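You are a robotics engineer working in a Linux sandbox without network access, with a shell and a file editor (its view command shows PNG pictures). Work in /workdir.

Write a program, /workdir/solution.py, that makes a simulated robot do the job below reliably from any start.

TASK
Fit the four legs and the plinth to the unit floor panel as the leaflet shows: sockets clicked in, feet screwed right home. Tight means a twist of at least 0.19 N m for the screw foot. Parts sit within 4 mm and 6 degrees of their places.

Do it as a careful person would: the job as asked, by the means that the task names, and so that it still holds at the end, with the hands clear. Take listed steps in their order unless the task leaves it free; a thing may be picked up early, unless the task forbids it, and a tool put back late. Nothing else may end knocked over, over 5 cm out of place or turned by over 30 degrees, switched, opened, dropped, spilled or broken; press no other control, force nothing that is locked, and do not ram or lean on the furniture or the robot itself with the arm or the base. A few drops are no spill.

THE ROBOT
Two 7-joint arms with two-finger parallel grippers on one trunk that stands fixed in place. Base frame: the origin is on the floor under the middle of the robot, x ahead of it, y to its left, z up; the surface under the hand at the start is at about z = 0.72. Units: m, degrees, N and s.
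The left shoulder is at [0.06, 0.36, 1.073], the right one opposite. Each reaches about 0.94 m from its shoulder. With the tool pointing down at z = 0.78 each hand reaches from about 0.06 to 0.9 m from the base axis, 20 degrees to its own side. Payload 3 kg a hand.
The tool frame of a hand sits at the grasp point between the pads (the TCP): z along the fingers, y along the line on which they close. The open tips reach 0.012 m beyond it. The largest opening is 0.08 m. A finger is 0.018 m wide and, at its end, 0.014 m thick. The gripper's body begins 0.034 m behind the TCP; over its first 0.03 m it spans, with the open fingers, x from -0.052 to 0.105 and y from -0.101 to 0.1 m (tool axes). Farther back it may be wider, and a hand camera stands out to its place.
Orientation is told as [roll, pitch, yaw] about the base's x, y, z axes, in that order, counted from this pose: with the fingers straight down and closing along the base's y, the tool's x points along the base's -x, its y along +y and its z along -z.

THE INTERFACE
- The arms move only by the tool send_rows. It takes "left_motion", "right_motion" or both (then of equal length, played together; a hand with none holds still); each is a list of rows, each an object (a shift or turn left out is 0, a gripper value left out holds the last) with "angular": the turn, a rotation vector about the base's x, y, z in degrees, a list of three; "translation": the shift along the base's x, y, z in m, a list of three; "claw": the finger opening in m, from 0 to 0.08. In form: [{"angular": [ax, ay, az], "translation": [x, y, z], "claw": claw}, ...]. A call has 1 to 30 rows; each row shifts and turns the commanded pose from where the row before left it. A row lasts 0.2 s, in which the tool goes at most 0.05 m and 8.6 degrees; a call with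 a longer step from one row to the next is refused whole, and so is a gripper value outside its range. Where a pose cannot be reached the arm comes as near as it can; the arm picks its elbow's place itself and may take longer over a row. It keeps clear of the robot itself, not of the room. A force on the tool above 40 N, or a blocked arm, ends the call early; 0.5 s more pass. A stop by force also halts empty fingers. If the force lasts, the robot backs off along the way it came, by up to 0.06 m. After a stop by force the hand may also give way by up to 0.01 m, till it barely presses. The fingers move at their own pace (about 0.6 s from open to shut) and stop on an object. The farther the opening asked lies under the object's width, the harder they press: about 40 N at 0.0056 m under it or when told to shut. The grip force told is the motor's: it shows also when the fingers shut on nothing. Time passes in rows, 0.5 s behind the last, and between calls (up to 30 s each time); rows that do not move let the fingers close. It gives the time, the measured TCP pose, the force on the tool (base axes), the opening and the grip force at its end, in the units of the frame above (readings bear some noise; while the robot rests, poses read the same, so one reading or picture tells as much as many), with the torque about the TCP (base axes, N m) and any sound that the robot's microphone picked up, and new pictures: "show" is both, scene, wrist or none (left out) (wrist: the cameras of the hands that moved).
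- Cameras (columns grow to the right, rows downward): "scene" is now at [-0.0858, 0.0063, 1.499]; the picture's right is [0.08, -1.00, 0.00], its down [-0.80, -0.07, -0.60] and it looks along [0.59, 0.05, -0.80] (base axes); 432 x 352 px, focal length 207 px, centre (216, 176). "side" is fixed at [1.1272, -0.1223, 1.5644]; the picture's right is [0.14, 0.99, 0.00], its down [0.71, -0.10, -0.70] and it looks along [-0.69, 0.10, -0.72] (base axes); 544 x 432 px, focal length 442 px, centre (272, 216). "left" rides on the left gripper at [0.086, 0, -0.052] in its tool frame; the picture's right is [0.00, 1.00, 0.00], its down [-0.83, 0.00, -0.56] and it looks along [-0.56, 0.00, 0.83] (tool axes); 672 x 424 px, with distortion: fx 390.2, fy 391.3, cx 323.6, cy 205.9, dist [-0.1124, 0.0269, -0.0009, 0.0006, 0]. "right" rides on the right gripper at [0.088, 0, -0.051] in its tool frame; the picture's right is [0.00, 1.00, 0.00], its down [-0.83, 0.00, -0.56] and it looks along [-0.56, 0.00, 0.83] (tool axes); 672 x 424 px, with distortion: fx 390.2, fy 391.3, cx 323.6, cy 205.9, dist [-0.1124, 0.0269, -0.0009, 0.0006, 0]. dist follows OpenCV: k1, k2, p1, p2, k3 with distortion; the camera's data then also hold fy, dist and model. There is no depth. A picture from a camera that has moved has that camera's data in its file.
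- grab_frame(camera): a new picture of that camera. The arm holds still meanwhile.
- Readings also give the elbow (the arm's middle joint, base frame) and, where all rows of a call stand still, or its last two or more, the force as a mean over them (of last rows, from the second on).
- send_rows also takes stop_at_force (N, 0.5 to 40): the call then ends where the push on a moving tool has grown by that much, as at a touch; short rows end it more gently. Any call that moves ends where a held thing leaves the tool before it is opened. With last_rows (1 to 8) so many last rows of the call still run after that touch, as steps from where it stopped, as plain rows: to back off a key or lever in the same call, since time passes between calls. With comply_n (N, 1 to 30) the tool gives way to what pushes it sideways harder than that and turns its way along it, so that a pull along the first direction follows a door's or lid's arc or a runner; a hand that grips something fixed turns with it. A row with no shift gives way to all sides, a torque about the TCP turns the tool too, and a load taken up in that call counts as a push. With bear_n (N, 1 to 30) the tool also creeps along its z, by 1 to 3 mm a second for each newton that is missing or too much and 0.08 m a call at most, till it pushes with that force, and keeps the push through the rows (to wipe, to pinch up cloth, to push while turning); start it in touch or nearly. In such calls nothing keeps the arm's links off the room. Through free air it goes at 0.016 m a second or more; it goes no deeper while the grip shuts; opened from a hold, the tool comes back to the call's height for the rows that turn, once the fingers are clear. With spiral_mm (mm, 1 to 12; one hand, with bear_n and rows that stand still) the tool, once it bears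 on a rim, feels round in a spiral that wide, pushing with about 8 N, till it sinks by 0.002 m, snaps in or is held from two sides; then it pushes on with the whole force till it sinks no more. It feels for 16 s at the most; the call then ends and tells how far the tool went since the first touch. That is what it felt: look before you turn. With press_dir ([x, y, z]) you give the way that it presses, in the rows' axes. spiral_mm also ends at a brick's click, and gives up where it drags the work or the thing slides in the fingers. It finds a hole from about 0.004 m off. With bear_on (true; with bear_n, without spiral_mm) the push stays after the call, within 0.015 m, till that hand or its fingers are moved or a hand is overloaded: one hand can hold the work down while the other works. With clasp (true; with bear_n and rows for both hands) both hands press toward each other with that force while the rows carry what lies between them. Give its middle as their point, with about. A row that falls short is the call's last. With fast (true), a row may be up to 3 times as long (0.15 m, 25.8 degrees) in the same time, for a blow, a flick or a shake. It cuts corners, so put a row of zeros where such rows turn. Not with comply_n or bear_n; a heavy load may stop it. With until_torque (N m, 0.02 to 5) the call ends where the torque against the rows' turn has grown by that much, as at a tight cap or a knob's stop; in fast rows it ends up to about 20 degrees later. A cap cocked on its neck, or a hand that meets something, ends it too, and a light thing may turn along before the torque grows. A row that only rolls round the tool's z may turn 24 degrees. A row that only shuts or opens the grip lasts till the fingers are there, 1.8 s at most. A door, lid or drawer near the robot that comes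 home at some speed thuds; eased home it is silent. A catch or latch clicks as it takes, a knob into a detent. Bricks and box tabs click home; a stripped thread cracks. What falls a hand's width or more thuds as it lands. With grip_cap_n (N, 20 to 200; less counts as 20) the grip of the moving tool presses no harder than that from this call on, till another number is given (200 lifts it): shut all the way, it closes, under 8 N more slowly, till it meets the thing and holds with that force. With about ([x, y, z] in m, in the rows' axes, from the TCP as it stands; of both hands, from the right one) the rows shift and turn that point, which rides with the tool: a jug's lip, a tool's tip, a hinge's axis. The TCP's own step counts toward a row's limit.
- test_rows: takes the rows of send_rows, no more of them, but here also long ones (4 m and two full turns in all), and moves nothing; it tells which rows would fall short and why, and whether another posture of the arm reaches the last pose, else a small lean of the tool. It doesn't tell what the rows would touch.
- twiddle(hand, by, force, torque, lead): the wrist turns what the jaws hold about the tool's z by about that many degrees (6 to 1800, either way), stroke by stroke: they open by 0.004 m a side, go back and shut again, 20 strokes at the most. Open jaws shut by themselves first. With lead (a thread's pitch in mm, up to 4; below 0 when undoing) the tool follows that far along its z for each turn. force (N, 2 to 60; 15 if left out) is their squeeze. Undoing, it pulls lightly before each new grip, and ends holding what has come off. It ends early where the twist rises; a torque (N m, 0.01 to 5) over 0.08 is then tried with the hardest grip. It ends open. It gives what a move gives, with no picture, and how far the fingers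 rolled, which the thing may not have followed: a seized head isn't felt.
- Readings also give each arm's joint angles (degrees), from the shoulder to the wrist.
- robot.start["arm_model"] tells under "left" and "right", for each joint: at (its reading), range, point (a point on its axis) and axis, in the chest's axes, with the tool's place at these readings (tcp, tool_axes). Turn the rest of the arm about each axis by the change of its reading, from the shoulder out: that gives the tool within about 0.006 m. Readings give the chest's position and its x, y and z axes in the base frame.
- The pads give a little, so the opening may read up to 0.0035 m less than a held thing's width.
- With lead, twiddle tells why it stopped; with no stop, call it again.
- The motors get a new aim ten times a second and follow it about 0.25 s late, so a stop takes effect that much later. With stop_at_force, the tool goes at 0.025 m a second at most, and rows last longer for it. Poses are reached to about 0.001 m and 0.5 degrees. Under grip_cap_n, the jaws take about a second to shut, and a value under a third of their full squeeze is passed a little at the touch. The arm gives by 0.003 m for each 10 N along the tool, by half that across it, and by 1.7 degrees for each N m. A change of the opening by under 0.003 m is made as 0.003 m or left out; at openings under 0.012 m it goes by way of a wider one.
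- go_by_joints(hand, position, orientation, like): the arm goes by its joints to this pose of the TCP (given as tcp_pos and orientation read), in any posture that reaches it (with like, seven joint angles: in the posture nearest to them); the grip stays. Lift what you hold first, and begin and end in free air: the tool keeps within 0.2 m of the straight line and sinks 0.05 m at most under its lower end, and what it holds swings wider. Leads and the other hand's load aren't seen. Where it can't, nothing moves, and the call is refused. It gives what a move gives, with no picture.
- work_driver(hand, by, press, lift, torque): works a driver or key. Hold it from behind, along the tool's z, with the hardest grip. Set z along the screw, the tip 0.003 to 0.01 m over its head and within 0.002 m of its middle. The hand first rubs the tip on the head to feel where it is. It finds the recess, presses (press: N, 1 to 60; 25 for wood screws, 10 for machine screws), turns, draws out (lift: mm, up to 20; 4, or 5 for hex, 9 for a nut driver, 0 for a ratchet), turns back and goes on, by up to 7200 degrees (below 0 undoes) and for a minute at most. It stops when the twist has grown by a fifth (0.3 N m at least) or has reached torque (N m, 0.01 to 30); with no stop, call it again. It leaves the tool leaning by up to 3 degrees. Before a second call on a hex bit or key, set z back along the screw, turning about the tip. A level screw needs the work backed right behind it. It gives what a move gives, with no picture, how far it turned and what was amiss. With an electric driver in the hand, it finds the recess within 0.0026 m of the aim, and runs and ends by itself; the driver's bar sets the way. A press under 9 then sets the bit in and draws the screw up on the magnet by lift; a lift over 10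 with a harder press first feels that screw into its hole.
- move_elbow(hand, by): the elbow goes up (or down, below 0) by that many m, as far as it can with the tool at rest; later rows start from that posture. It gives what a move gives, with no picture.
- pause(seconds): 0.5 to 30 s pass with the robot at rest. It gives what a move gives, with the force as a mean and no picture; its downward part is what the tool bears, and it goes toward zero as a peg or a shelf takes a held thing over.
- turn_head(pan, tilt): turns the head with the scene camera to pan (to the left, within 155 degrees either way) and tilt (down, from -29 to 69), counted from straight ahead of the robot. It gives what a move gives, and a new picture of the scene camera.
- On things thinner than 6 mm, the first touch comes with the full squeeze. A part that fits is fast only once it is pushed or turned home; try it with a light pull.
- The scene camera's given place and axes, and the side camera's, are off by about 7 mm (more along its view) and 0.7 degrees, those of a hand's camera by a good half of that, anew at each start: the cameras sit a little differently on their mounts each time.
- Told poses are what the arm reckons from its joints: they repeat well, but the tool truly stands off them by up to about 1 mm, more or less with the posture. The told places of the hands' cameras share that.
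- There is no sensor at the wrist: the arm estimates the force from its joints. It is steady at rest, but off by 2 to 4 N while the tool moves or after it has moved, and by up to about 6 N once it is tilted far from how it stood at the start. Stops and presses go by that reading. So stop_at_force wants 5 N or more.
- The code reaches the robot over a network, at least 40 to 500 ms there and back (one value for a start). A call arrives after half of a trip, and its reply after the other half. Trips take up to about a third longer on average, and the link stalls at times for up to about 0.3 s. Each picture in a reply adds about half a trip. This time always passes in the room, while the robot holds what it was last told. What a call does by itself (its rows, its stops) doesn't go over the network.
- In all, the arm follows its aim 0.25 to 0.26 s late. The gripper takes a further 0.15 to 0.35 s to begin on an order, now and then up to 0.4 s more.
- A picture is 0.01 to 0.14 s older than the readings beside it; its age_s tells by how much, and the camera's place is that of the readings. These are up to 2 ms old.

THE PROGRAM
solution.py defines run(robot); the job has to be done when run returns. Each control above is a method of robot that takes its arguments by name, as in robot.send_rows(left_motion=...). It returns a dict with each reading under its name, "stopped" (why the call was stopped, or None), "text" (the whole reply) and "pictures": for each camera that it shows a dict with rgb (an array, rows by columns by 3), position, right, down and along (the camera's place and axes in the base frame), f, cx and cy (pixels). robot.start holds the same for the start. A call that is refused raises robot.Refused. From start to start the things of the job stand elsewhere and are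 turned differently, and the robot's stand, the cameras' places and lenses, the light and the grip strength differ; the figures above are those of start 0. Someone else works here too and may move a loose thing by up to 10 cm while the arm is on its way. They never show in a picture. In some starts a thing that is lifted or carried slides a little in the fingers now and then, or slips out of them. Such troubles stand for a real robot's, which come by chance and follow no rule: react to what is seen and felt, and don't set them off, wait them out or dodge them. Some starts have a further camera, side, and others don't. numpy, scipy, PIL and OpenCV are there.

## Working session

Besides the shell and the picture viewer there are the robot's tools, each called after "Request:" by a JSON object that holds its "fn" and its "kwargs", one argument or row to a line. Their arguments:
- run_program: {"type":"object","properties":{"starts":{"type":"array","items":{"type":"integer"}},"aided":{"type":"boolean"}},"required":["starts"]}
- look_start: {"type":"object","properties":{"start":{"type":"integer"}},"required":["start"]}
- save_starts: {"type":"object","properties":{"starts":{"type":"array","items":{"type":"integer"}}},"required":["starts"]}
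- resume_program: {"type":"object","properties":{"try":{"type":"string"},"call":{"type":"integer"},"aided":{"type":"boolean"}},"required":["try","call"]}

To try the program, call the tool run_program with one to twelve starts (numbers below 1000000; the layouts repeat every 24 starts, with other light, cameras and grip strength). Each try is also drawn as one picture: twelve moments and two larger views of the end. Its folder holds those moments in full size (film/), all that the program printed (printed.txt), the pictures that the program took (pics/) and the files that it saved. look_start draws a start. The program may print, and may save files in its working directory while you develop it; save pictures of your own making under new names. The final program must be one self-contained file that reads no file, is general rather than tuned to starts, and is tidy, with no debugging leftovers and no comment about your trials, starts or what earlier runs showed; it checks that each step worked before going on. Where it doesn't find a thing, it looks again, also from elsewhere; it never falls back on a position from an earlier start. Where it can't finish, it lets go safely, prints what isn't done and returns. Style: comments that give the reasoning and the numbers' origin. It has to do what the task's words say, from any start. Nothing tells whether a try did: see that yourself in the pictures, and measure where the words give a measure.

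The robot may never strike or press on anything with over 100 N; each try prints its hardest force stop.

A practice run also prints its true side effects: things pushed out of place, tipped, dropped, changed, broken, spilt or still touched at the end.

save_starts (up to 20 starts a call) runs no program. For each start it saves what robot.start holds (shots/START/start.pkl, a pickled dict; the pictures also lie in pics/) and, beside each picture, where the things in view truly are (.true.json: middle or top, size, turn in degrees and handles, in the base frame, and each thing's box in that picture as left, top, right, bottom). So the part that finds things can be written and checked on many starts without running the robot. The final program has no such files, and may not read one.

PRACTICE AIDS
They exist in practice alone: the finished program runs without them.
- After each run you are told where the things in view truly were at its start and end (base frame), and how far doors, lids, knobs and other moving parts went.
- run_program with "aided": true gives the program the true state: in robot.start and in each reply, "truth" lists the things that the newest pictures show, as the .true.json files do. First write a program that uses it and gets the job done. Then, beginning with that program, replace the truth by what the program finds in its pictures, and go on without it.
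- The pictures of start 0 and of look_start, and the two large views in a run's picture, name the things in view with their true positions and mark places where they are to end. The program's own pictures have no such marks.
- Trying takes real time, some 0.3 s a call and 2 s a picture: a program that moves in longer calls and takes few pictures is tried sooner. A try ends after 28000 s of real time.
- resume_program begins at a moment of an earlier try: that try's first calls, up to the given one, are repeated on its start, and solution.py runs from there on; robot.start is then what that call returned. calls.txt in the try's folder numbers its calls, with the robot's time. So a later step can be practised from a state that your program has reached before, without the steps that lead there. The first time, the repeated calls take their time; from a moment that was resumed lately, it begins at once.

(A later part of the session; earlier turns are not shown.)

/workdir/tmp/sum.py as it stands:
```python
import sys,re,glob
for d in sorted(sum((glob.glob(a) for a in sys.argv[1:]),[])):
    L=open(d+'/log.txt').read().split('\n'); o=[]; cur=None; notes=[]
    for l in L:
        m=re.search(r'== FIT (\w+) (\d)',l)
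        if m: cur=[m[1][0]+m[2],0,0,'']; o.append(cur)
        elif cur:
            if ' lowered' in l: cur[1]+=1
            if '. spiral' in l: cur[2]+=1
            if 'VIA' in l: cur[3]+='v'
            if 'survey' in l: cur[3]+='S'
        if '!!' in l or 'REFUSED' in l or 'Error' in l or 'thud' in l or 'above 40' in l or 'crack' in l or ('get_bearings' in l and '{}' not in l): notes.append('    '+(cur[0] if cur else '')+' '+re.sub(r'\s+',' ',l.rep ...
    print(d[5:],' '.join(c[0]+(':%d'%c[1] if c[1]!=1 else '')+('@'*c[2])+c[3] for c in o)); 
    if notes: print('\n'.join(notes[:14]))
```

Request:
{"fn": "run_program", "kwargs": {
  "starts": [29,31,32,37,38,48,49,50,51,52,53,54]
}}

```text
start 29: the program ran to its end; ended at 1160 s after 589 calls; force stops 0; side effects: none; picture: runs/021_start29/film.png
truly, at the start (base frame, m): leg tube middle [0.482, -0.18, 0.791], turned 97.0 degrees; leg tube middle [0.608, -0.198, 0.791], turned -90.0 degrees; leg tube middle [0.683, -0.198, 0.791], turned -90.0 degrees; leg tube middle [0.758, -0.198, 0.791], turned -90.0 degrees; plinth clip middle [0.76, 0.507, 0.745], turned -135.0 degrees; plinth clip middle [0.763, 0.371, 0.745], turned 176.0 degrees; plinth board middle [0.638, -0.352, 0.804], turned -90.0 degrees; leg socket middle [0.463, 0.514, 0.749], turned -67.0 degrees; screw foot middle [0.485, -0.237, 0.76], turned -1.0 degrees; leg socket middle [0.528, 0.382, 0.757], turned -90.0 degrees; screw foot middle [0.59, -0.275, 0.762], turned -90.0 degrees; leg socket middle [0.606, 0.574, 0.745], turned -104.0 degrees; screw foot middle [0.672, -0.275, 0.762], turned -90.0 degrees; leg socket middle [0.638, 0.382, 0.757], turned -90.0 degrees; screw foot middle [0.754, -0.275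, 0.762], turned -90.0 degrees; unit floor panel middle [0.623, 0.087, 0.744], turned -90.0 degrees
truly, at the end (base frame, m): leg tube middle [0.706, 0.272, 0.814], turned 88.0 degrees; leg tube middle [0.542, 0.272, 0.814], turned -90.0 degrees; leg tube middle [0.541, -0.068, 0.814], turned -91.0 degrees; leg tube middle [0.705, -0.068, 0.814], turned -90.0 degrees; plinth clip middle [0.54, -0.078, 0.793], turned -91.0 degrees; plinth clip middle [0.705, -0.077, 0.793], turned -90.0 degrees; plinth board middle [0.622, -0.113, 0.822], turned -90.0 degrees; leg socket middle [0.706, 0.272, 0.762], turned -90.0 degrees; screw foot middle [0.706, 0.272, 0.867], turned 32.0 degrees; leg socket middle [0.541, -0.068, 0.763], turned -90.0 degrees; screw foot middle [0.541, -0.068, 0.867], turned -70.0 degrees; leg socket middle [0.542, 0.272, 0.762], turned 90.0 degrees; screw foot middle [0.705, -0.068, 0.867], turned -78.0 degrees; leg socket middle [0.705, -0.068, 0.762], turned -90.0 degrees; screw foot middle [0.542, 0.272, 0.867], turned 9.0 degrees
truly, parts that move: vice handle turns from 0 (shut) to 5040 (open) degrees: 1440 at the start, 1440 to 1440 on the way, 1440 at the end
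fitted 15 calls 589 t 1160 real 1662 cpu 59

start 31: the program ran to its end; ended at 1171 s after 600 calls; force stops 0; side effects: none; picture: runs/021_start31/film.png
truly, at the start (base frame, m): leg tube middle [0.433, -0.098, 0.791], turned -90.0 degrees; leg tube middle [0.508, -0.098, 0.791], turned -90.0 degrees; leg tube middle [0.376, -0.088, 0.791], turned 117.0 degrees; leg tube middle [0.79, -0.047, 0.734], turned 100.0 degrees; plinth clip middle [0.675, 0.575, 0.745], turned 136.0 degrees; plinth clip middle [0.679, 0.499, 0.745], turned -85.0 degrees; plinth board middle [0.538, -0.252, 0.804], turned -90.0 degrees; leg socket middle [0.39, 0.675, 0.745], turned 104.0 degrees; screw foot middle [0.408, -0.175, 0.762], turned -90.0 degrees; leg socket middle [0.428, 0.482, 0.757], turned -90.0 degrees; screw foot middle [0.49, -0.175, 0.762], turned -90.0 degrees; leg socket middle [0.538, 0.577, 0.757], turned -90.0 degrees; screw foot middle [0.582, -0.096, 0.76], turned 157.0 degrees; leg socket middle [0.538, 0.482, 0.757], turned -90.0 degrees; screw foot middle [0.654, -0.175, 0.762], turned -90.0 degrees; unit floor panel middle [0.523, 0.187, 0.744], turned -90.0 degrees
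truly, at the end (base frame, m): leg tube middle [0.442, 0.372, 0.814], turned -1.0 degrees; leg tube middle [0.606, 0.032, 0.814], turned -89.0 degrees; leg tube middle [0.606, 0.372, 0.814], turned 180.0 degrees; leg tube middle [0.442, 0.032, 0.814], turned -179.0 degrees; plinth clip middle [0.441, 0.022, 0.793], turned -89.0 degrees; plinth clip middle [0.606, 0.022, 0.793], turned -91.0 degrees; plinth board middle [0.524, -0.013, 0.822], turned -89.0 degrees; leg socket middle [0.442, 0.372, 0.763], turned -90.0 degrees; screw foot middle [0.442, 0.032, 0.867], turned -86.0 degrees; leg socket middle [0.606, 0.372, 0.762], turned -90.0 degrees; screw foot middle [0.442, 0.372, 0.867], turned -48.0 degrees; leg socket middle [0.441, 0.032, 0.763], turned -90.0 degrees; screw foot middle [0.606, 0.372, 0.867], turned -79.0 degrees; leg socket middle [0.605, 0.032, 0.763], turned -90.0 degrees; screw foot middle [0.606, 0.032, 0.867], turned -71.0 degrees
truly, parts that move: vice handle turns from 0 (shut) to 5040 (open) degrees: 1440 at the start, 1440 to 1440 on the way, 1440 at the end
fitted 15 calls 600 t 1171 real 1675 cpu 92

start 32: the program ran to its end; ended at 1192 s after 630 calls; force stops 0; side effects: none; picture: runs/021_start32/film.png
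truly, at the start (base frame, m): leg tube middle [0.463, -0.209, 0.791], turned -89.0 degrees; leg tube middle [0.879, -0.178, 0.734], turned 84.0 degrees; leg tube middle [0.683, -0.198, 0.791], turned -90.0 degrees; leg tube middle [0.758, -0.198, 0.791], turned -90.0 degrees; plinth clip middle [0.789, 0.491, 0.745], turned -129.0 degrees; plinth clip middle [0.725, 0.369, 0.745], turned 64.0 degrees; plinth board middle [0.638, -0.351, 0.804], turned -90.0 degrees; leg socket middle [0.523, 0.567, 0.745], turned 98.0 degrees; screw foot middle [0.471, -0.278, 0.761], turned 92.0 degrees; leg socket middle [0.528, 0.382, 0.757], turned -90.0 degrees; screw foot middle [0.59, -0.275, 0.762], turned -90.0 degrees; leg socket middle [0.682, 0.531, 0.75], turned 13.0 degrees; screw foot middle [0.672, -0.275, 0.762], turned -90.0 degrees; leg socket middle [0.638, 0.382, 0.757], turned -90.0 degrees; screw foot middle [0.754, -0.275, 0.762], turned -90.0 degrees; unit floor panel middle [0.623, 0.087, 0.744], turned -90.0 degrees
truly, at the end (base frame, m): leg tube middle [0.706, 0.272, 0.814], turned -89.0 degrees; leg tube middle [0.542, -0.068, 0.814], turned -1.0 degrees; leg tube middle [0.541, 0.272, 0.814], turned -90.0 degrees; leg tube middle [0.706, -0.068, 0.814], turned -89.0 degrees; plinth clip middle [0.706, -0.078, 0.793], turned -90.0 degrees; plinth clip middle [0.542, -0.078, 0.793], turned -92.0 degrees; plinth board middle [0.623, -0.112, 0.822], turned -90.0 degrees; leg socket middle [0.542, 0.272, 0.763], turned -90.0 degrees; screw foot middle [0.706, 0.272, 0.867], turned 156.0 degrees; leg socket middle [0.542, -0.068, 0.763], turned -90.0 degrees; screw foot middle [0.542, -0.068, 0.867], turned -64.0 degrees; leg socket middle [0.706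, 0.272, 0.762], turned -90.0 degrees; screw foot middle [0.706, -0.068, 0.867], turned -66.0 degrees; leg socket middle [0.706, -0.068, 0.762], turned -90.0 degrees; screw foot middle [0.541, 0.272, 0.867], turned 5.0 degrees
truly, parts that move: vice handle turns from 0 (shut) to 5040 (open) degrees: 1440 at the start, 1440 to 1440 on the way, 1440 at the end
fitted 15 calls 630 t 1191 real 1605 cpu 76

start 37: the program ran to its end; ended at 1128 s after 629 calls; force stops 0; side effects: none; picture: runs/021_start37/film.png
truly, at the start (base frame, m): leg tube middle [0.533, -0.198, 0.791], turned -90.0 degrees; leg tube middle [0.608, -0.198, 0.791], turned -90.0 degrees; leg tube middle [0.48, -0.205, 0.791], turned 72.0 degrees; leg tube middle [0.758, -0.198, 0.791], turned -90.0 degrees; plinth clip middle [0.802, 0.479, 0.744], turned 150.0 degrees; plinth clip middle [0.716, 0.451, 0.745], turned 19.0 degrees; plinth board middle [0.638, -0.352, 0.804], turned -90.0 degrees; leg socket middle [0.522, 0.539, 0.748], turned 126.0 degrees; screw foot middle [0.508, -0.275, 0.762], turned -90.0 degrees; leg socket middle [0.528, 0.382, 0.757], turned -90.0 degrees; screw foot middle [0.59, -0.275, 0.762], turned -90.0 degrees; leg socket middle [0.617, 0.58, 0.745], turned 119.0 degrees; screw foot middle [0.672, -0.275, 0.762], turned -90.0 degrees; leg socket middle [0.638, 0.382, 0.757], turned -90.0 degrees; screw foot middle [0.682, -0.193, 0.76], turned -77.0 degrees; unit floor panel middle [0.623, 0.087, 0.744], turned -90.0 degrees
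truly, at the end (base frame, m): leg tube middle [0.541, 0.271, 0.814], turned -90.0 degrees; leg tube middle [0.542, -0.069, 0.814], turned -91.0 degrees; leg tube middle [0.706, 0.271, 0.814], turned 90.0 degrees; leg tube middle [0.705, -0.069, 0.814], turned -89.0 degrees; plinth clip middle [0.541, -0.078, 0.793], turned -91.0 degrees; plinth clip middle [0.705, -0.078, 0.793], turned -91.0 degrees; plinth board middle [0.623, -0.113, 0.822], turned -90.0 degrees; leg socket middle [0.706, 0.271, 0.763], turned 90.0 degrees; screw foot middle [0.706, 0.271, 0.867], turned -37.0 degrees; leg socket middle [0.542, -0.069, 0.763], turned -90.0 degrees; screw foot middle [0.705, -0.069, 0.867], turned -63.0 degrees; leg socket middle [0.542, 0.271, 0.762], turned -90.0 degrees; screw foot middle [0.542, -0.068, 0.867], turned -79.0 degrees; leg socket middle [0.706, -0.069, 0.762], turned -90.0 degrees; screw foot middle [0.541, 0.271, 0.867], turned -151.0 degrees
truly, parts that move: vice handle turns from 0 (shut) to 5040 (open) degrees: 1440 at the start, 1440 to 1440 on the way, 1440 at the end
fitted 15 calls 629 t 1128 real 1486 cpu 84

start 38: the program ran to its end; ended at 1010 s after 546 calls; force stops 0; side effects: none; picture: runs/021_start38/film.png
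truly, at the start (base frame, m): leg tube middle [0.428, -0.136, 0.791], turned 23.0 degrees; leg tube middle [0.558, -0.148, 0.791], turned -90.0 degrees; leg tube middle [0.633, -0.148, 0.791], turned -90.0 degrees; leg tube middle [0.708, -0.148, 0.791], turned -90.0 degrees; plinth clip middle [0.676, 0.57, 0.745], turned 51.0 degrees; plinth clip middle [0.727, 0.433, 0.745], turned 6.0 degrees; plinth board middle [0.588, -0.302, 0.804], turned -90.0 degrees; leg socket middle [0.478, 0.527, 0.757], turned -90.0 degrees; screw foot middle [0.458, -0.225, 0.762], turned -90.0 degrees; leg socket middle [0.478, 0.432, 0.757], turned -90.0 degrees; screw foot middle [0.54, -0.225, 0.762], turned -90.0 degrees; leg socket middle [0.58, 0.621, 0.745], turned -97.0 degrees; screw foot middle [0.622, -0.225, 0.762], turned -90.0 degrees; leg socket middle [0.588, 0.432, 0.757], turned -90.0 degrees; screw foot middle [0.704, -0.225, 0.762], turned -90.0 degrees; unit floor panel middle [0.573, 0.137, 0.744], turned -90.0 degrees
truly, at the end (base frame, m): leg tube middle [0.656, 0.321, 0.814], turned 1.0 degrees; leg tube middle [0.492, 0.322, 0.814], turned -89.0 degrees; leg tube middle [0.655, -0.019, 0.814], turned -90.0 degrees; leg tube middle [0.491, -0.018, 0.814], turned -89.0 degrees; plinth clip middle [0.655, -0.028, 0.793], turned -91.0 degrees; plinth clip middle [0.491, -0.028, 0.793], turned -91.0 degrees; plinth board middle [0.574, -0.063, 0.822], turned -90.0 degrees; leg socket middle [0.656, 0.321, 0.762], turned -90.0 degrees; screw foot middle [0.656, 0.321, 0.867], turned -25.0 degrees; leg socket middle [0.491, -0.018, 0.763], turned -90.0 degrees; screw foot middle [0.492, 0.322, 0.867], turned -97.0 degrees; leg socket middle [0.492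, 0.322, 0.762], turned 90.0 degrees; screw foot middle [0.655, -0.019, 0.867], turned -60.0 degrees; leg socket middle [0.655, -0.019, 0.763], turned -90.0 degrees; screw foot middle [0.491, -0.019, 0.867], turned -49.0 degrees
truly, parts that move: vice handle turns from 0 (shut) to 5040 (open) degrees: 1440 at the start, 1440 to 1440 on the way, 1440 at the end
fitted 15 calls 546 t 1010 real 1446 cpu 61

start 48: the program ran to its end; ended at 1010 s after 534 calls; force stops 0; side effects: none; picture: runs/021_start48/film.png
truly, at the start (base frame, m): leg tube middle [0.341, -0.226, 0.791], turned 156.0 degrees; leg tube middle [0.458, -0.248, 0.791], turned -90.0 degrees; leg tube middle [0.533, -0.248, 0.791], turned -90.0 degrees; leg tube middle [0.608, -0.248, 0.791], turned -90.0 degrees; plinth clip middle [0.633, 0.425, 0.745], turned 141.0 degrees; plinth clip middle [0.632, 0.304, 0.745], turned -172.0 degrees; plinth board middle [0.488, -0.401, 0.804], turned -90.0 degrees; leg socket middle [0.327, 0.504, 0.749], turned 123.0 degrees; screw foot middle [0.358, -0.325, 0.762], turned -90.0 degrees; leg socket middle [0.378, 0.332, 0.757], turned -90.0 degrees; screw foot middle [0.44, -0.325, 0.762], turned -90.0 degrees; leg socket middle [0.488, 0.427, 0.757], turned -90.0 degrees; screw foot middle [0.522, -0.325, 0.762], turned -90.0 degrees; leg socket middle [0.488, 0.332, 0.757], turned -90.0 degrees; screw foot middle [0.666, -0.314, 0.738], turned 0.0 degrees; unit legs leaflet middle [0.804, -0.011, 0.853], turned -81.0 degrees
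truly, at the end (base frame, m): leg tube middle [0.556, 0.223, 0.815], turned -179.0 degrees; leg tube middle [0.391, -0.118, 0.814], turned -90.0 degrees; leg tube middle [0.555, -0.118, 0.814], turned -89.0 degrees; leg tube middle [0.392, 0.223, 0.815], turned 1.0 degrees; plinth clip middle [0.391, -0.128, 0.793], turned -90.0 degrees; plinth clip middle [0.555, -0.127, 0.793], turned -90.0 degrees; plinth board middle [0.473, -0.164, 0.822], turned -90.0 degrees; leg socket middle [0.392, 0.223, 0.763], turned 90.0 degrees; screw foot middle [0.556, 0.222, 0.868], turned -52.0 degrees; leg socket middle [0.556, 0.222, 0.763], turned -90.0 degrees; screw foot middle [0.555, -0.118, 0.867], turned -69.0 degrees; leg socket middle [0.391, -0.117, 0.763], turned -90.0 degrees; screw foot middle [0.393, 0.223, 0.868], turned -22.0 degrees; leg socket middle [0.555, -0.118, 0.762], turned -90.0 degrees; screw foot middle [0.391, -0.118, 0.867], turned 165.0 degrees
truly, parts that move: vice handle turns from 0 (shut) to 5040 (open) degrees: 1440 at the start, 1440 to 1440 on the way, 1440 at the end
fitted 15 calls 534 t 1010 real 1433 cpu 79

start 49: the program ran to its end; ended at 1075 s after 580 calls; force stops 0; side effects: none; picture: runs/021_start49/film.png
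truly, at the start (base frame, m): leg tube middle [0.583, -0.098, 0.791], turned -90.0 degrees; leg tube middle [0.658, -0.098, 0.791], turned -90.0 degrees; leg tube middle [0.733, -0.098, 0.791], turned -90.0 degrees; leg tube middle [0.528, -0.098, 0.791], turned -58.0 degrees; plinth clip middle [0.829, 0.638, 0.744], turned -167.0 degrees; plinth clip middle [0.839, 0.449, 0.745], turned -91.0 degrees; plinth board middle [0.688, -0.252, 0.804], turned -90.0 degrees; leg socket middle [0.549, 0.637, 0.748], turned -127.0 degrees; screw foot middle [0.511, -0.195, 0.76], turned -176.0 degrees; leg socket middle [0.578, 0.482, 0.757], turned -90.0 degrees; screw foot middle [0.64, -0.175, 0.762], turned -90.0 degrees; leg socket middle [0.688, 0.577, 0.757], turned -90.0 degrees; screw foot middle [0.722, -0.175, 0.762], turned -90.0 degrees; leg socket middle [0.688, 0.482, 0.757], turned -90.0 degrees; screw foot middle [0.804, -0.175, 0.762], turned -90.0 degrees; unit floor panel middle [0.673, 0.187, 0.744], turned -90.0 degrees
truly, at the end (base frame, m): leg tube middle [0.591, 0.371, 0.814], turned -89.0 degrees; leg tube middle [0.754, 0.031, 0.814], turned -89.0 degrees; leg tube middle [0.591, 0.031, 0.814], turned -90.0 degrees; leg tube middle [0.755, 0.372, 0.814], turned -91.0 degrees; plinth clip middle [0.591, 0.022, 0.793], turned -91.0 degrees; plinth clip middle [0.755, 0.022, 0.794], turned -91.0 degrees; plinth board middle [0.673, -0.013, 0.822], turned -90.0 degrees; leg socket middle [0.592, 0.372, 0.763], turned -90.0 degrees; screw foot middle [0.755, 0.372, 0.867], turned -135.0 degrees; leg socket middle [0.591, 0.032, 0.763], turned -90.0 degrees; screw foot middle [0.591, 0.371, 0.868], turned -27.0 degrees; leg socket middle [0.755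, 0.371, 0.763], turned -90.0 degrees; screw foot middle [0.754, 0.031, 0.868], turned -21.0 degrees; leg socket middle [0.755, 0.031, 0.763], turned -90.0 degrees; screw foot middle [0.591, 0.031, 0.867], turned -70.0 degrees
truly, parts that move: vice handle turns from 0 (shut) to 5040 (open) degrees: 1440 at the start, 1440 to 1440 on the way, 1440 at the end
fitted 15 calls 580 t 1075 real 1466 cpu 56

start 50: the program ran to its end; ended at 1207 s after 581 calls; force stops 0; side effects: none; picture: runs/021_start50/film.png
truly, at the start (base frame, m): leg tube middle [0.492, -0.172, 0.791], turned 79.0 degrees; leg tube middle [0.608, -0.198, 0.791], turned -90.0 degrees; leg tube middle [0.683, -0.198, 0.791], turned -90.0 degrees; leg tube middle [0.871, -0.159, 0.734], turned 2.0 degrees; plinth clip middle [0.808, 0.482, 0.742], turned 153.0 degrees; plinth clip middle [0.773, 0.364, 0.745], turned -67.0 degrees; plinth board middle [0.638, -0.352, 0.804], turned -90.0 degrees; leg socket middle [0.528, 0.477, 0.757], turned -90.0 degrees; screw foot middle [0.508, -0.275, 0.762], turned -90.0 degrees; leg socket middle [0.528, 0.382, 0.757], turned -90.0 degrees; screw foot middle [0.59, -0.275, 0.762], turned -90.0 degrees; leg socket middle [0.638, 0.477, 0.757], turned -90.0 degrees; screw foot middle [0.672, -0.275, 0.762], turned -90.0 degrees; leg socket middle [0.638, 0.382, 0.757], turned -90.0 degrees; screw foot middle [0.763, -0.226, 0.758], turned 146.0 degrees; unit floor panel middle [0.623, 0.087, 0.744], turned -90.0 degrees
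truly, at the end (base frame, m): leg tube middle [0.705, 0.271, 0.814], turned 91.0 degrees; leg tube middle [0.705, -0.069, 0.814], turned -89.0 degrees; leg tube middle [0.541, 0.271, 0.814], turned 0.0 degrees; leg tube middle [0.541, -0.069, 0.814], turned 89.0 degrees; plinth clip middle [0.54, -0.078, 0.793], turned -91.0 degrees; plinth clip middle [0.705, -0.078, 0.793], turned -91.0 degrees; plinth board middle [0.623, -0.113, 0.822], turned -90.0 degrees; leg socket middle [0.541, 0.271, 0.763], turned -90.0 degrees; screw foot middle [0.704, 0.271, 0.867], turned -40.0 degrees; leg socket middle [0.705, 0.271, 0.763], turned -90.0 degrees; screw foot middle [0.705, -0.069, 0.867], turned -73.0 degrees; leg socket middle [0.705, -0.069, 0.762], turned -90.0 degrees; screw foot middle [0.541, -0.069, 0.867], turned -70.0 degrees; leg socket middle [0.541, -0.069, 0.762], turned -90.0 degrees; screw foot middle [0.54, 0.271, 0.868], turned 135.0 degrees
truly, parts that move: vice handle turns from 0 (shut) to 5040 (open) degrees: 1440 at the start, 1440 to 1440 on the way, 1440 at the end
fitted 15 calls 581 t 1207 real 1657 cpu 87

start 51: the program ran to its end; ended at 1154 s after 590 calls; force stops 1, the hardest at 40 N; side effects: none; picture: runs/021_start51/film.png
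truly, at the start (base frame, m): leg tube middle [0.316, -0.234, 0.791], turned 178.0 degrees; leg tube middle [0.458, -0.248, 0.791], turned -90.0 degrees; leg tube middle [0.533, -0.248, 0.791], turned -90.0 degrees; leg tube middle [0.608, -0.248, 0.791], turned -90.0 degrees; plinth clip middle [0.619, 0.501, 0.74], turned -23.0 degrees; plinth clip middle [0.649, 0.371, 0.745], turned 32.0 degrees; plinth board middle [0.488, -0.401, 0.804], turned -90.0 degrees; leg socket middle [0.328, 0.493, 0.748], turned 152.0 degrees; screw foot middle [0.315, -0.291, 0.76], turned -90.0 degrees; leg socket middle [0.378, 0.332, 0.757], turned -90.0 degrees; screw foot middle [0.44, -0.325, 0.762], turned -90.0 degrees; leg socket middle [0.498, 0.509, 0.74], turned -92.0 degrees; screw foot middle [0.522, -0.325, 0.762], turned -90.0 degrees; leg socket middle [0.488, 0.332, 0.757], turned -90.0 degrees; screw foot middle [0.604, -0.325, 0.762], turned -90.0 degrees; unit legs leaflet middle [0.803, 0.017, 0.853], turned -91.0 degrees
truly, at the end (base frame, m): leg tube middle [0.556, 0.223, 0.815], turned -89.0 degrees; leg tube middle [0.392, -0.117, 0.814], turned -92.0 degrees; leg tube middle [0.392, 0.222, 0.814], turned -90.0 degrees; leg tube middle [0.556, -0.117, 0.814], turned -91.0 degrees; plinth clip middle [0.391, -0.127, 0.793], turned -91.0 degrees; plinth clip middle [0.556, -0.127, 0.793], turned -91.0 degrees; plinth board middle [0.473, -0.162, 0.822], turned -90.0 degrees; leg socket middle [0.392, 0.223, 0.762], turned 90.0 degrees; screw foot middle [0.556, 0.223, 0.868], turned -48.0 degrees; leg socket middle [0.556, 0.223, 0.763], turned -90.0 degrees; screw foot middle [0.392, -0.117, 0.867], turned -69.0 degrees; leg socket middle [0.556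, -0.117, 0.763], turned 90.0 degrees; screw foot middle [0.392, 0.222, 0.867], turned 12.0 degrees; leg socket middle [0.392, -0.117, 0.763], turned -90.0 degrees; screw foot middle [0.556, -0.117, 0.868], turned -80.0 degrees
truly, parts that move: vice handle turns from 0 (shut) to 5040 (open) degrees: 1440 at the start, 1440 to 1440 on the way, 1440 at the end
fitted 15 calls 590 t 1154 real 1533 cpu 62

start 52: the program ran to its end; ended at 1288 s after 593 calls; force stops 0; side effects: none; picture: runs/021_start52/film.png
truly, at the start (base frame, m): leg tube middle [0.461, -0.151, 0.791], turned -114.0 degrees; leg tube middle [0.608, -0.148, 0.791], turned -90.0 degrees; leg tube middle [0.683, -0.148, 0.791], turned -90.0 degrees; leg tube middle [0.758, -0.148, 0.791], turned -90.0 degrees; plinth clip middle [0.746, 0.607, 0.737], turned -173.0 degrees; plinth clip middle [0.785, 0.441, 0.745], turned -101.0 degrees; plinth board middle [0.638, -0.302, 0.804], turned -90.0 degrees; leg socket middle [0.528, 0.527, 0.757], turned -90.0 degrees; screw foot middle [0.508, -0.225, 0.762], turned -90.0 degrees; leg socket middle [0.528, 0.432, 0.757], turned -90.0 degrees; screw foot middle [0.59, -0.225, 0.762], turned -90.0 degrees; leg socket middle [0.638, 0.527, 0.757], turned -90.0 degrees; screw foot middle [0.672, -0.225, 0.762], turned -90.0 degrees; leg socket middle [0.638, 0.432, 0.757], turned -90.0 degrees; screw foot middle [0.906, -0.218, 0.745], turned -109.0 degrees; unit floor panel middle [0.623, 0.137, 0.744], turned -90.0 degrees
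truly, at the end (base frame, m): leg tube middle [0.706, 0.321, 0.814], turned 0.0 degrees; leg tube middle [0.541, 0.321, 0.814], turned -89.0 degrees; leg tube middle [0.705, -0.019, 0.814], turned -89.0 degrees; leg tube middle [0.54, -0.019, 0.814], turned -91.0 degrees; plinth clip middle [0.54, -0.029, 0.793], turned -91.0 degrees; plinth clip middle [0.704, -0.029, 0.793], turned -91.0 degrees; plinth board middle [0.621, -0.064, 0.822], turned -90.0 degrees; leg socket middle [0.541, 0.321, 0.762], turned -90.0 degrees; screw foot middle [0.706, 0.321, 0.868], turned -40.0 degrees; leg socket middle [0.541, -0.019, 0.763], turned -90.0 degrees; screw foot middle [0.541, 0.321, 0.867], turned -50.0 degrees; leg socket middle [0.705, 0.321, 0.763], turned -90.0 degrees; screw foot middle [0.705, -0.019, 0.867], turned -76.0 degrees; leg socket middle [0.705, -0.019, 0.762], turned -90.0 degrees; screw foot middle [0.54, -0.019, 0.867], turned 47.0 degrees
truly, parts that move: vice handle turns from 0 (shut) to 5040 (open) degrees: 1440 at the start, 1440 to 1440 on the way, 1440 at the end
fitted 15 calls 593 t 1288 real 1679 cpu 66

start 53: the program ran to its end; ended at 1074 s after 594 calls; force stops 0; side effects: none; picture: runs/021_start53/film.png
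truly, at the start (base frame, m): leg tube middle [0.482, -0.18, 0.791], turned 97.0 degrees; leg tube middle [0.608, -0.198, 0.791], turned -90.0 degrees; leg tube middle [0.683, -0.198, 0.791], turned -90.0 degrees; leg tube middle [0.758, -0.198, 0.791], turned -90.0 degrees; plinth clip middle [0.76, 0.507, 0.745], turned -135.0 degrees; plinth clip middle [0.763, 0.371, 0.745], turned 176.0 degrees; plinth board middle [0.638, -0.352, 0.804], turned -90.0 degrees; leg socket middle [0.463, 0.514, 0.749], turned -67.0 degrees; screw foot middle [0.485, -0.237, 0.76], turned -1.0 degrees; leg socket middle [0.528, 0.382, 0.757], turned -90.0 degrees; screw foot middle [0.59, -0.275, 0.762], turned -90.0 degrees; leg socket middle [0.606, 0.574, 0.745], turned -104.0 degrees; screw foot middle [0.672, -0.275, 0.762], turned -90.0 degrees; leg socket middle [0.638, 0.382, 0.757], turned -90.0 degrees; screw foot middle [0.754, -0.275, 0.762], turned -90.0 degrees; unit floor panel middle [0.623, 0.087, 0.744], turned -90.0 degrees
truly, at the end (base frame, m): leg tube middle [0.706, 0.272, 0.814], turned -180.0 degrees; leg tube middle [0.542, 0.272, 0.814], turned -89.0 degrees; leg tube middle [0.541, -0.067, 0.814], turned -91.0 degrees; leg tube middle [0.705, -0.068, 0.814], turned -90.0 degrees; plinth clip middle [0.705, -0.078, 0.793], turned -91.0 degrees; plinth clip middle [0.541, -0.077, 0.793], turned -92.0 degrees; plinth board middle [0.622, -0.113, 0.822], turned -90.0 degrees; leg socket middle [0.706, 0.272, 0.762], turned -90.0 degrees; screw foot middle [0.706, 0.272, 0.867], turned -32.0 degrees; leg socket middle [0.541, -0.068, 0.763], turned -90.0 degrees; screw foot middle [0.705, -0.068, 0.867], turned -60.0 degrees; leg socket middle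 [0.542, 0.272, 0.763], turned 90.0 degrees; screw foot middle [0.542, 0.272, 0.867], turned 13.0 degrees; leg socket middle [0.705, -0.068, 0.762], turned -90.0 degrees; screw foot middle [0.541, -0.067, 0.867], turned -59.0 degrees
truly, parts that move: vice handle turns from 0 (shut) to 5040 (open) degrees: 1440 at the start, 1440 to 1440 on the way, 1440 at the end
fitted 15 calls 594 t 1074 real 1512 cpu 66

start 54: the program ran to its end; ended at 1083 s after 598 calls; force stops 0; side effects: none; picture: runs/021_start54/film.png
truly, at the start (base frame, m): leg tube middle [0.633, -0.148, 0.791], turned -90.0 degrees; leg tube middle [0.708, -0.148, 0.791], turned -90.0 degrees; leg tube middle [0.783, -0.148, 0.791], turned -90.0 degrees; leg tube middle [0.858, -0.148, 0.791], turned -90.0 degrees; plinth clip middle [0.817, 0.571, 0.745], turned 18.0 degrees; plinth clip middle [0.84, 0.422, 0.745], turned -26.0 degrees; plinth board middle [0.738, -0.302, 0.804], turned -90.0 degrees; leg socket middle [0.628, 0.527, 0.757], turned -90.0 degrees; screw foot middle [0.608, -0.225, 0.762], turned -90.0 degrees; leg socket middle [0.628, 0.432, 0.757], turned -90.0 degrees; screw foot middle [0.562, -0.148, 0.76], turned -68.0 degrees; leg socket middle [0.727, 0.609, 0.74], turned 92.0 degrees; screw foot middle [0.772, -0.225, 0.762], turned -90.0 degrees; leg socket middle [0.738, 0.432, 0.757], turned -90.0 degrees; screw foot middle [0.89, -0.226, 0.761], turned -6.0 degrees; unit floor panel middle [0.723, 0.137, 0.744], turned -90.0 degrees
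truly, at the end (base frame, m): leg tube middle [0.805, 0.322, 0.814], turned -89.0 degrees; leg tube middle [0.641, 0.322, 0.814], turned -91.0 degrees; leg tube middle [0.805, -0.018, 0.814], turned -89.0 degrees; leg tube middle [0.641, -0.018, 0.814], turned -90.0 degrees; plinth clip middle [0.641, -0.028, 0.793], turned -90.0 degrees; plinth clip middle [0.805, -0.028, 0.793], turned -90.0 degrees; plinth board middle [0.723, -0.062, 0.822], turned -90.0 degrees; leg socket middle [0.805, 0.322, 0.762], turned -90.0 degrees; screw foot middle [0.641, 0.322, 0.867], turned -52.0 degrees; leg socket middle [0.641, 0.322, 0.762], turned -90.0 degrees; screw foot middle [0.805, 0.322, 0.867], turned -55.0 degrees; leg socket middle [0.805, -0.018, 0.762], turned -90.0 degrees; screw foot middle [0.805, -0.018, 0.867], turned -4.0 degrees; leg socket middle [0.641, -0.018, 0.762], turned -90.0 degrees; screw foot middle [0.641, -0.018, 0.867], turned -40.0 degrees
truly, parts that move: vice handle turns from 0 (shut) to 5040 (open) degrees: 1440 at the start, 1440 to 1440 on the way, 1440 at the end
fitted 15 calls 598 t 1083 real 1520 cpu 54
```

```bash
cd /workdir; python3 tmp/sum.py 'runs/021*'; cp -r dev tmp/dev_bak_021
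```

```text
021_start29 s0@ s1@ s2 s3:2v t2 t3@ t0@ t1 c0 c1 f2 f3 f0 f1 p0
    c0  253 515s REFUSED go_by_joints it found no way there; nothing moved
    p0  589 1160s !! All parts are fitted.
021_start31 s0@ s1@ s2 s3:2v t2 t3@ t0 t1:2v c0 c1 f2 f3 f0 f1 p0
    p0  600 1171s !! All parts are fitted.
021_start32 s0@ s1 s2@ s3:2v t2 t3 t0 t1:2v c0 c1 f2 f3 f0 f1 p0
    c0  285 555s REFUSED go_by_joints it found no way there; nothing moved
    p0  630 1191s !! All parts are fitted.
021_start37 s0 s1 s2 s3:2v t2 t3 t0 t1 c0:2v c1 f2 f3 f0 f1 p0
    c1  294 552s !! the clip is not where it was.
    p0  629 1128s !! All parts are fitted.
021_start38 s0@ s1 s2 s3:2v t2@ t3@ t0@ t1 c0 c1 f2 f3 f0 f1 p0
    p0  546 1010s !! All parts are fitted.
021_start48 s0@ s1 s2@ s3@ t2 t3 t0@ t1 c0 c1 f2 f3 f0 f1 p0
    s3  132 244s !! the socket is not where it was.
    p0  534 1010s !! All parts are fitted.
021_start49 s0@ s1@ s2@ s3 t2 t3@ t0 t1@ c0:2v c1 f2 f3 f0 f1 p0
    p0  580 1075s !! All parts are fitted.
021_start50 s0 s1@ s2 s3@ t2@ t3 t0 t1:2v c0 c1 f2 f3 f0 f1 p0
    c0  254 544s !! the fingers missed the clip.
    p0  581 1207s !! All parts are fitted.
021_start51 s0@ s1 s2@ s3@ t2 t3 t0 t1 c0:2 c1 f2 f3 f0 f1 p0
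    s0  74 141s !! the socket slipped in the left hand.
    s3  158 308s !! the socket slipped in the left hand.
    p0  590 1154s !! All parts are fitted.
021_start52 s0 s1@ s2@ s3 t2 t3 t0 t1@ c0 c1 f2 f3 f0 f1:2v p0
    t0  190 414s !! the tube slipped in the right hand.
    c0  240 532s !! the clip is not where it was.
    f1  481 1060s REFUSED go_by_joints it found no way there; nothing moved
    p0  593 1288s !! All parts are fitted.
021_start53 s0 s1 s2 s3:2@v t2@ t3 t0 t1 c0 c1 f2 f3 f0 f1 p0
    c0  251 469s REFUSED go_by_joints it found no way there; nothing moved
    c1  276 522s REFUSED go_by_joints it found no way there; nothing moved
    p0  594 1074s !! All parts are fitted.
021_start54 s0:2@ s1 s2 s3 t2@ t3 t0@ t1 c0 c1 f2 f3 f0 f1 p0
    s0  78 133s !! the socket sits askew in the hand.
    c1  276 524s !! the clip slipped in the left hand.
    c1  297 558s REFUSED go_by_joints it found no way there; nothing moved
    p0  598 1083s !! All parts are fitted.
```

View /workdir/runs/021_start52/film.png

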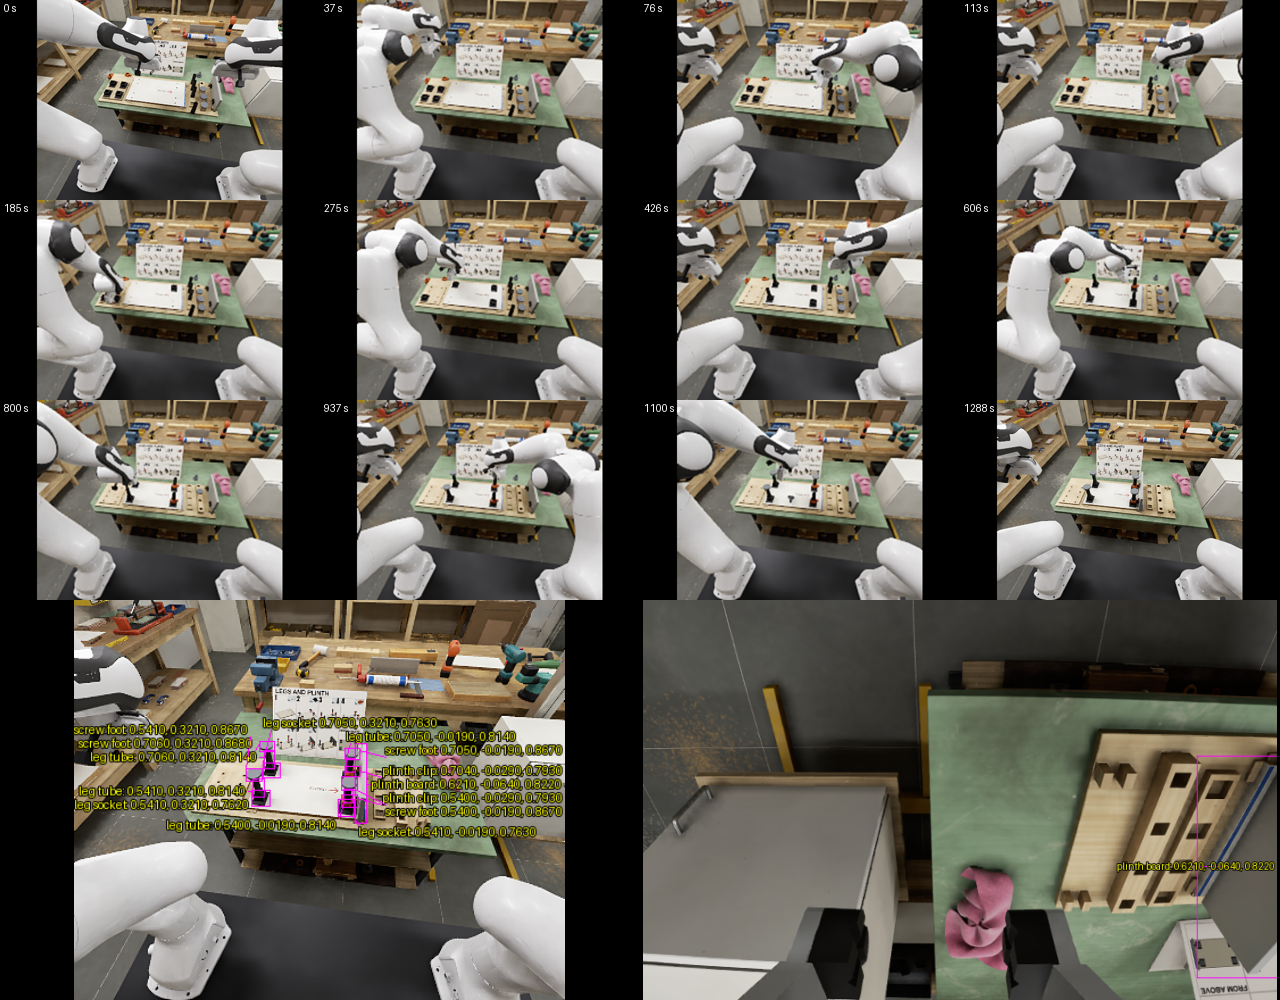

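```bash
cd /workdir; for r in 018 019 020 021; do cat runs/${r}_*/log.txt | grep '!!' | sed 's/.*!! //' ; done | sed -E 's/(left|right) //' | cut -c1-80 | sort | uniq -c | sort -rn; echo; grep -H 'slipped' runs/0{13,14,15,16,17,18,19,20,21}*/log.txt | cut -c6-110; grep -c taken runs/021*/log.txt | tr '\n' ' '
```

```text
     41 All parts are fitted.
     17 Trying again: the foot does not go in.
     10 Trying again: something is in the way of the socket.
      7 Trying again: the tube does not seem to be in its place.
      6 Trying again: the socket slipped in the hand.
      6 Trying again: the hand finds no free way.
      4 Trying again: the clip is not where it was.
      3 Trying again: the tube is not where it was.
      3 Trying again: the foot does not seem to be in its place.
      2 Trying again: the tube slipped in the hand.
      2 Trying again: the socket sits askew in the hand.
      2 Trying again: the plinth slipped in the hand.
      2 Trying again: the fingers missed the clip.
      2 Trying again: the clip slipped in the hand.
      2 Stopping: no tube could be fitted.
      2 Stopping: no socket could be fitted.
      2 Stopping: no foot could be fitted.
      2 Not fitted: 3 x foot, 1 x plinth.
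      2 Not fitted: 1 x tube, 2 x clip, 4 x foot, 1 x plinth.
      2 Not fitted: 1 x socket, 4 x tube, 2 x clip, 4 x foot, 1 x plinth.
      1 Trying again: the tube is not made out in the hand.
      1 Trying again: the socket is not where it was.
      1 Trying again: the socket does not seem to be in its place.
      1 Trying again: the socket does not go in.
      1 Trying again: the socket did not click.
      1 Trying again: the foot slipped in the hand.
      1 Trying again: the foot sits askew in the hand.
      1 Trying again: the foot is not where it was.
      1 Stopping: no plinth could be fitted.
      1 Not fitted: 1 x plinth.

014_start1/log.txt:  97  165s !! Trying again: the socket slipped out of the left hand.
018_start1/log.txt: 389  767s !! Trying again: the foot slipped in the left hand.
018_start1/log.txt: 626 1176s !! Trying again: the plinth slipped in the right hand.
018_start12/log.txt: 133  241s !! Trying again: the socket slipped in the left hand.
018_start13/log.txt: 234  418s !! Trying again: the tube slipped in the right hand.
018_start2/log.txt:  95  198s !! Trying again: the socket slipped in the left hand.
018_start5/log.txt: 302  630s !! Trying again: the clip slipped in the left hand.
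019_start44/log.txt: 573 1150s !! Trying again: the plinth slipped in the right hand.
019_start46/log.txt: 138  270s !! Trying again: the socket slipped in the left hand.
020_start29/log.txt: 159  320s !! Trying again: the socket slipped in the left hand.
021_start51/log.txt:  74  141s !! Trying again: the socket slipped in the left hand.
021_start51/log.txt: 158  308s !! Trying again: the socket slipped in the left hand.
021_start52/log.txt: 190  414s !! Trying again: the tube slipped in the right hand.
021_start54/log.txt: 276  524s !! Trying again: the clip slipped in the left hand.
runs/021_start29/log.txt:16 runs/021_start31/log.txt:17 runs/021_start32/log.txt:17 runs/021_start37/log.txt:17 runs/021_start38/log.txt:16 runs/021_start48/log.txt:15 runs/021_start49/log.txt:16 runs/021_start50/log.txt:16 runs/021_start51/log.txt:17 runs/021_start52/log.txt:16 runs/021_start53/log.txt:16 runs/021_start54/log.txt:16 grep: runs/013*/log.txt: No such file or directory
grep: runs/016*/log.txt: No such file or directory
grep: runs/017*/log.txt: No such file or directory
```

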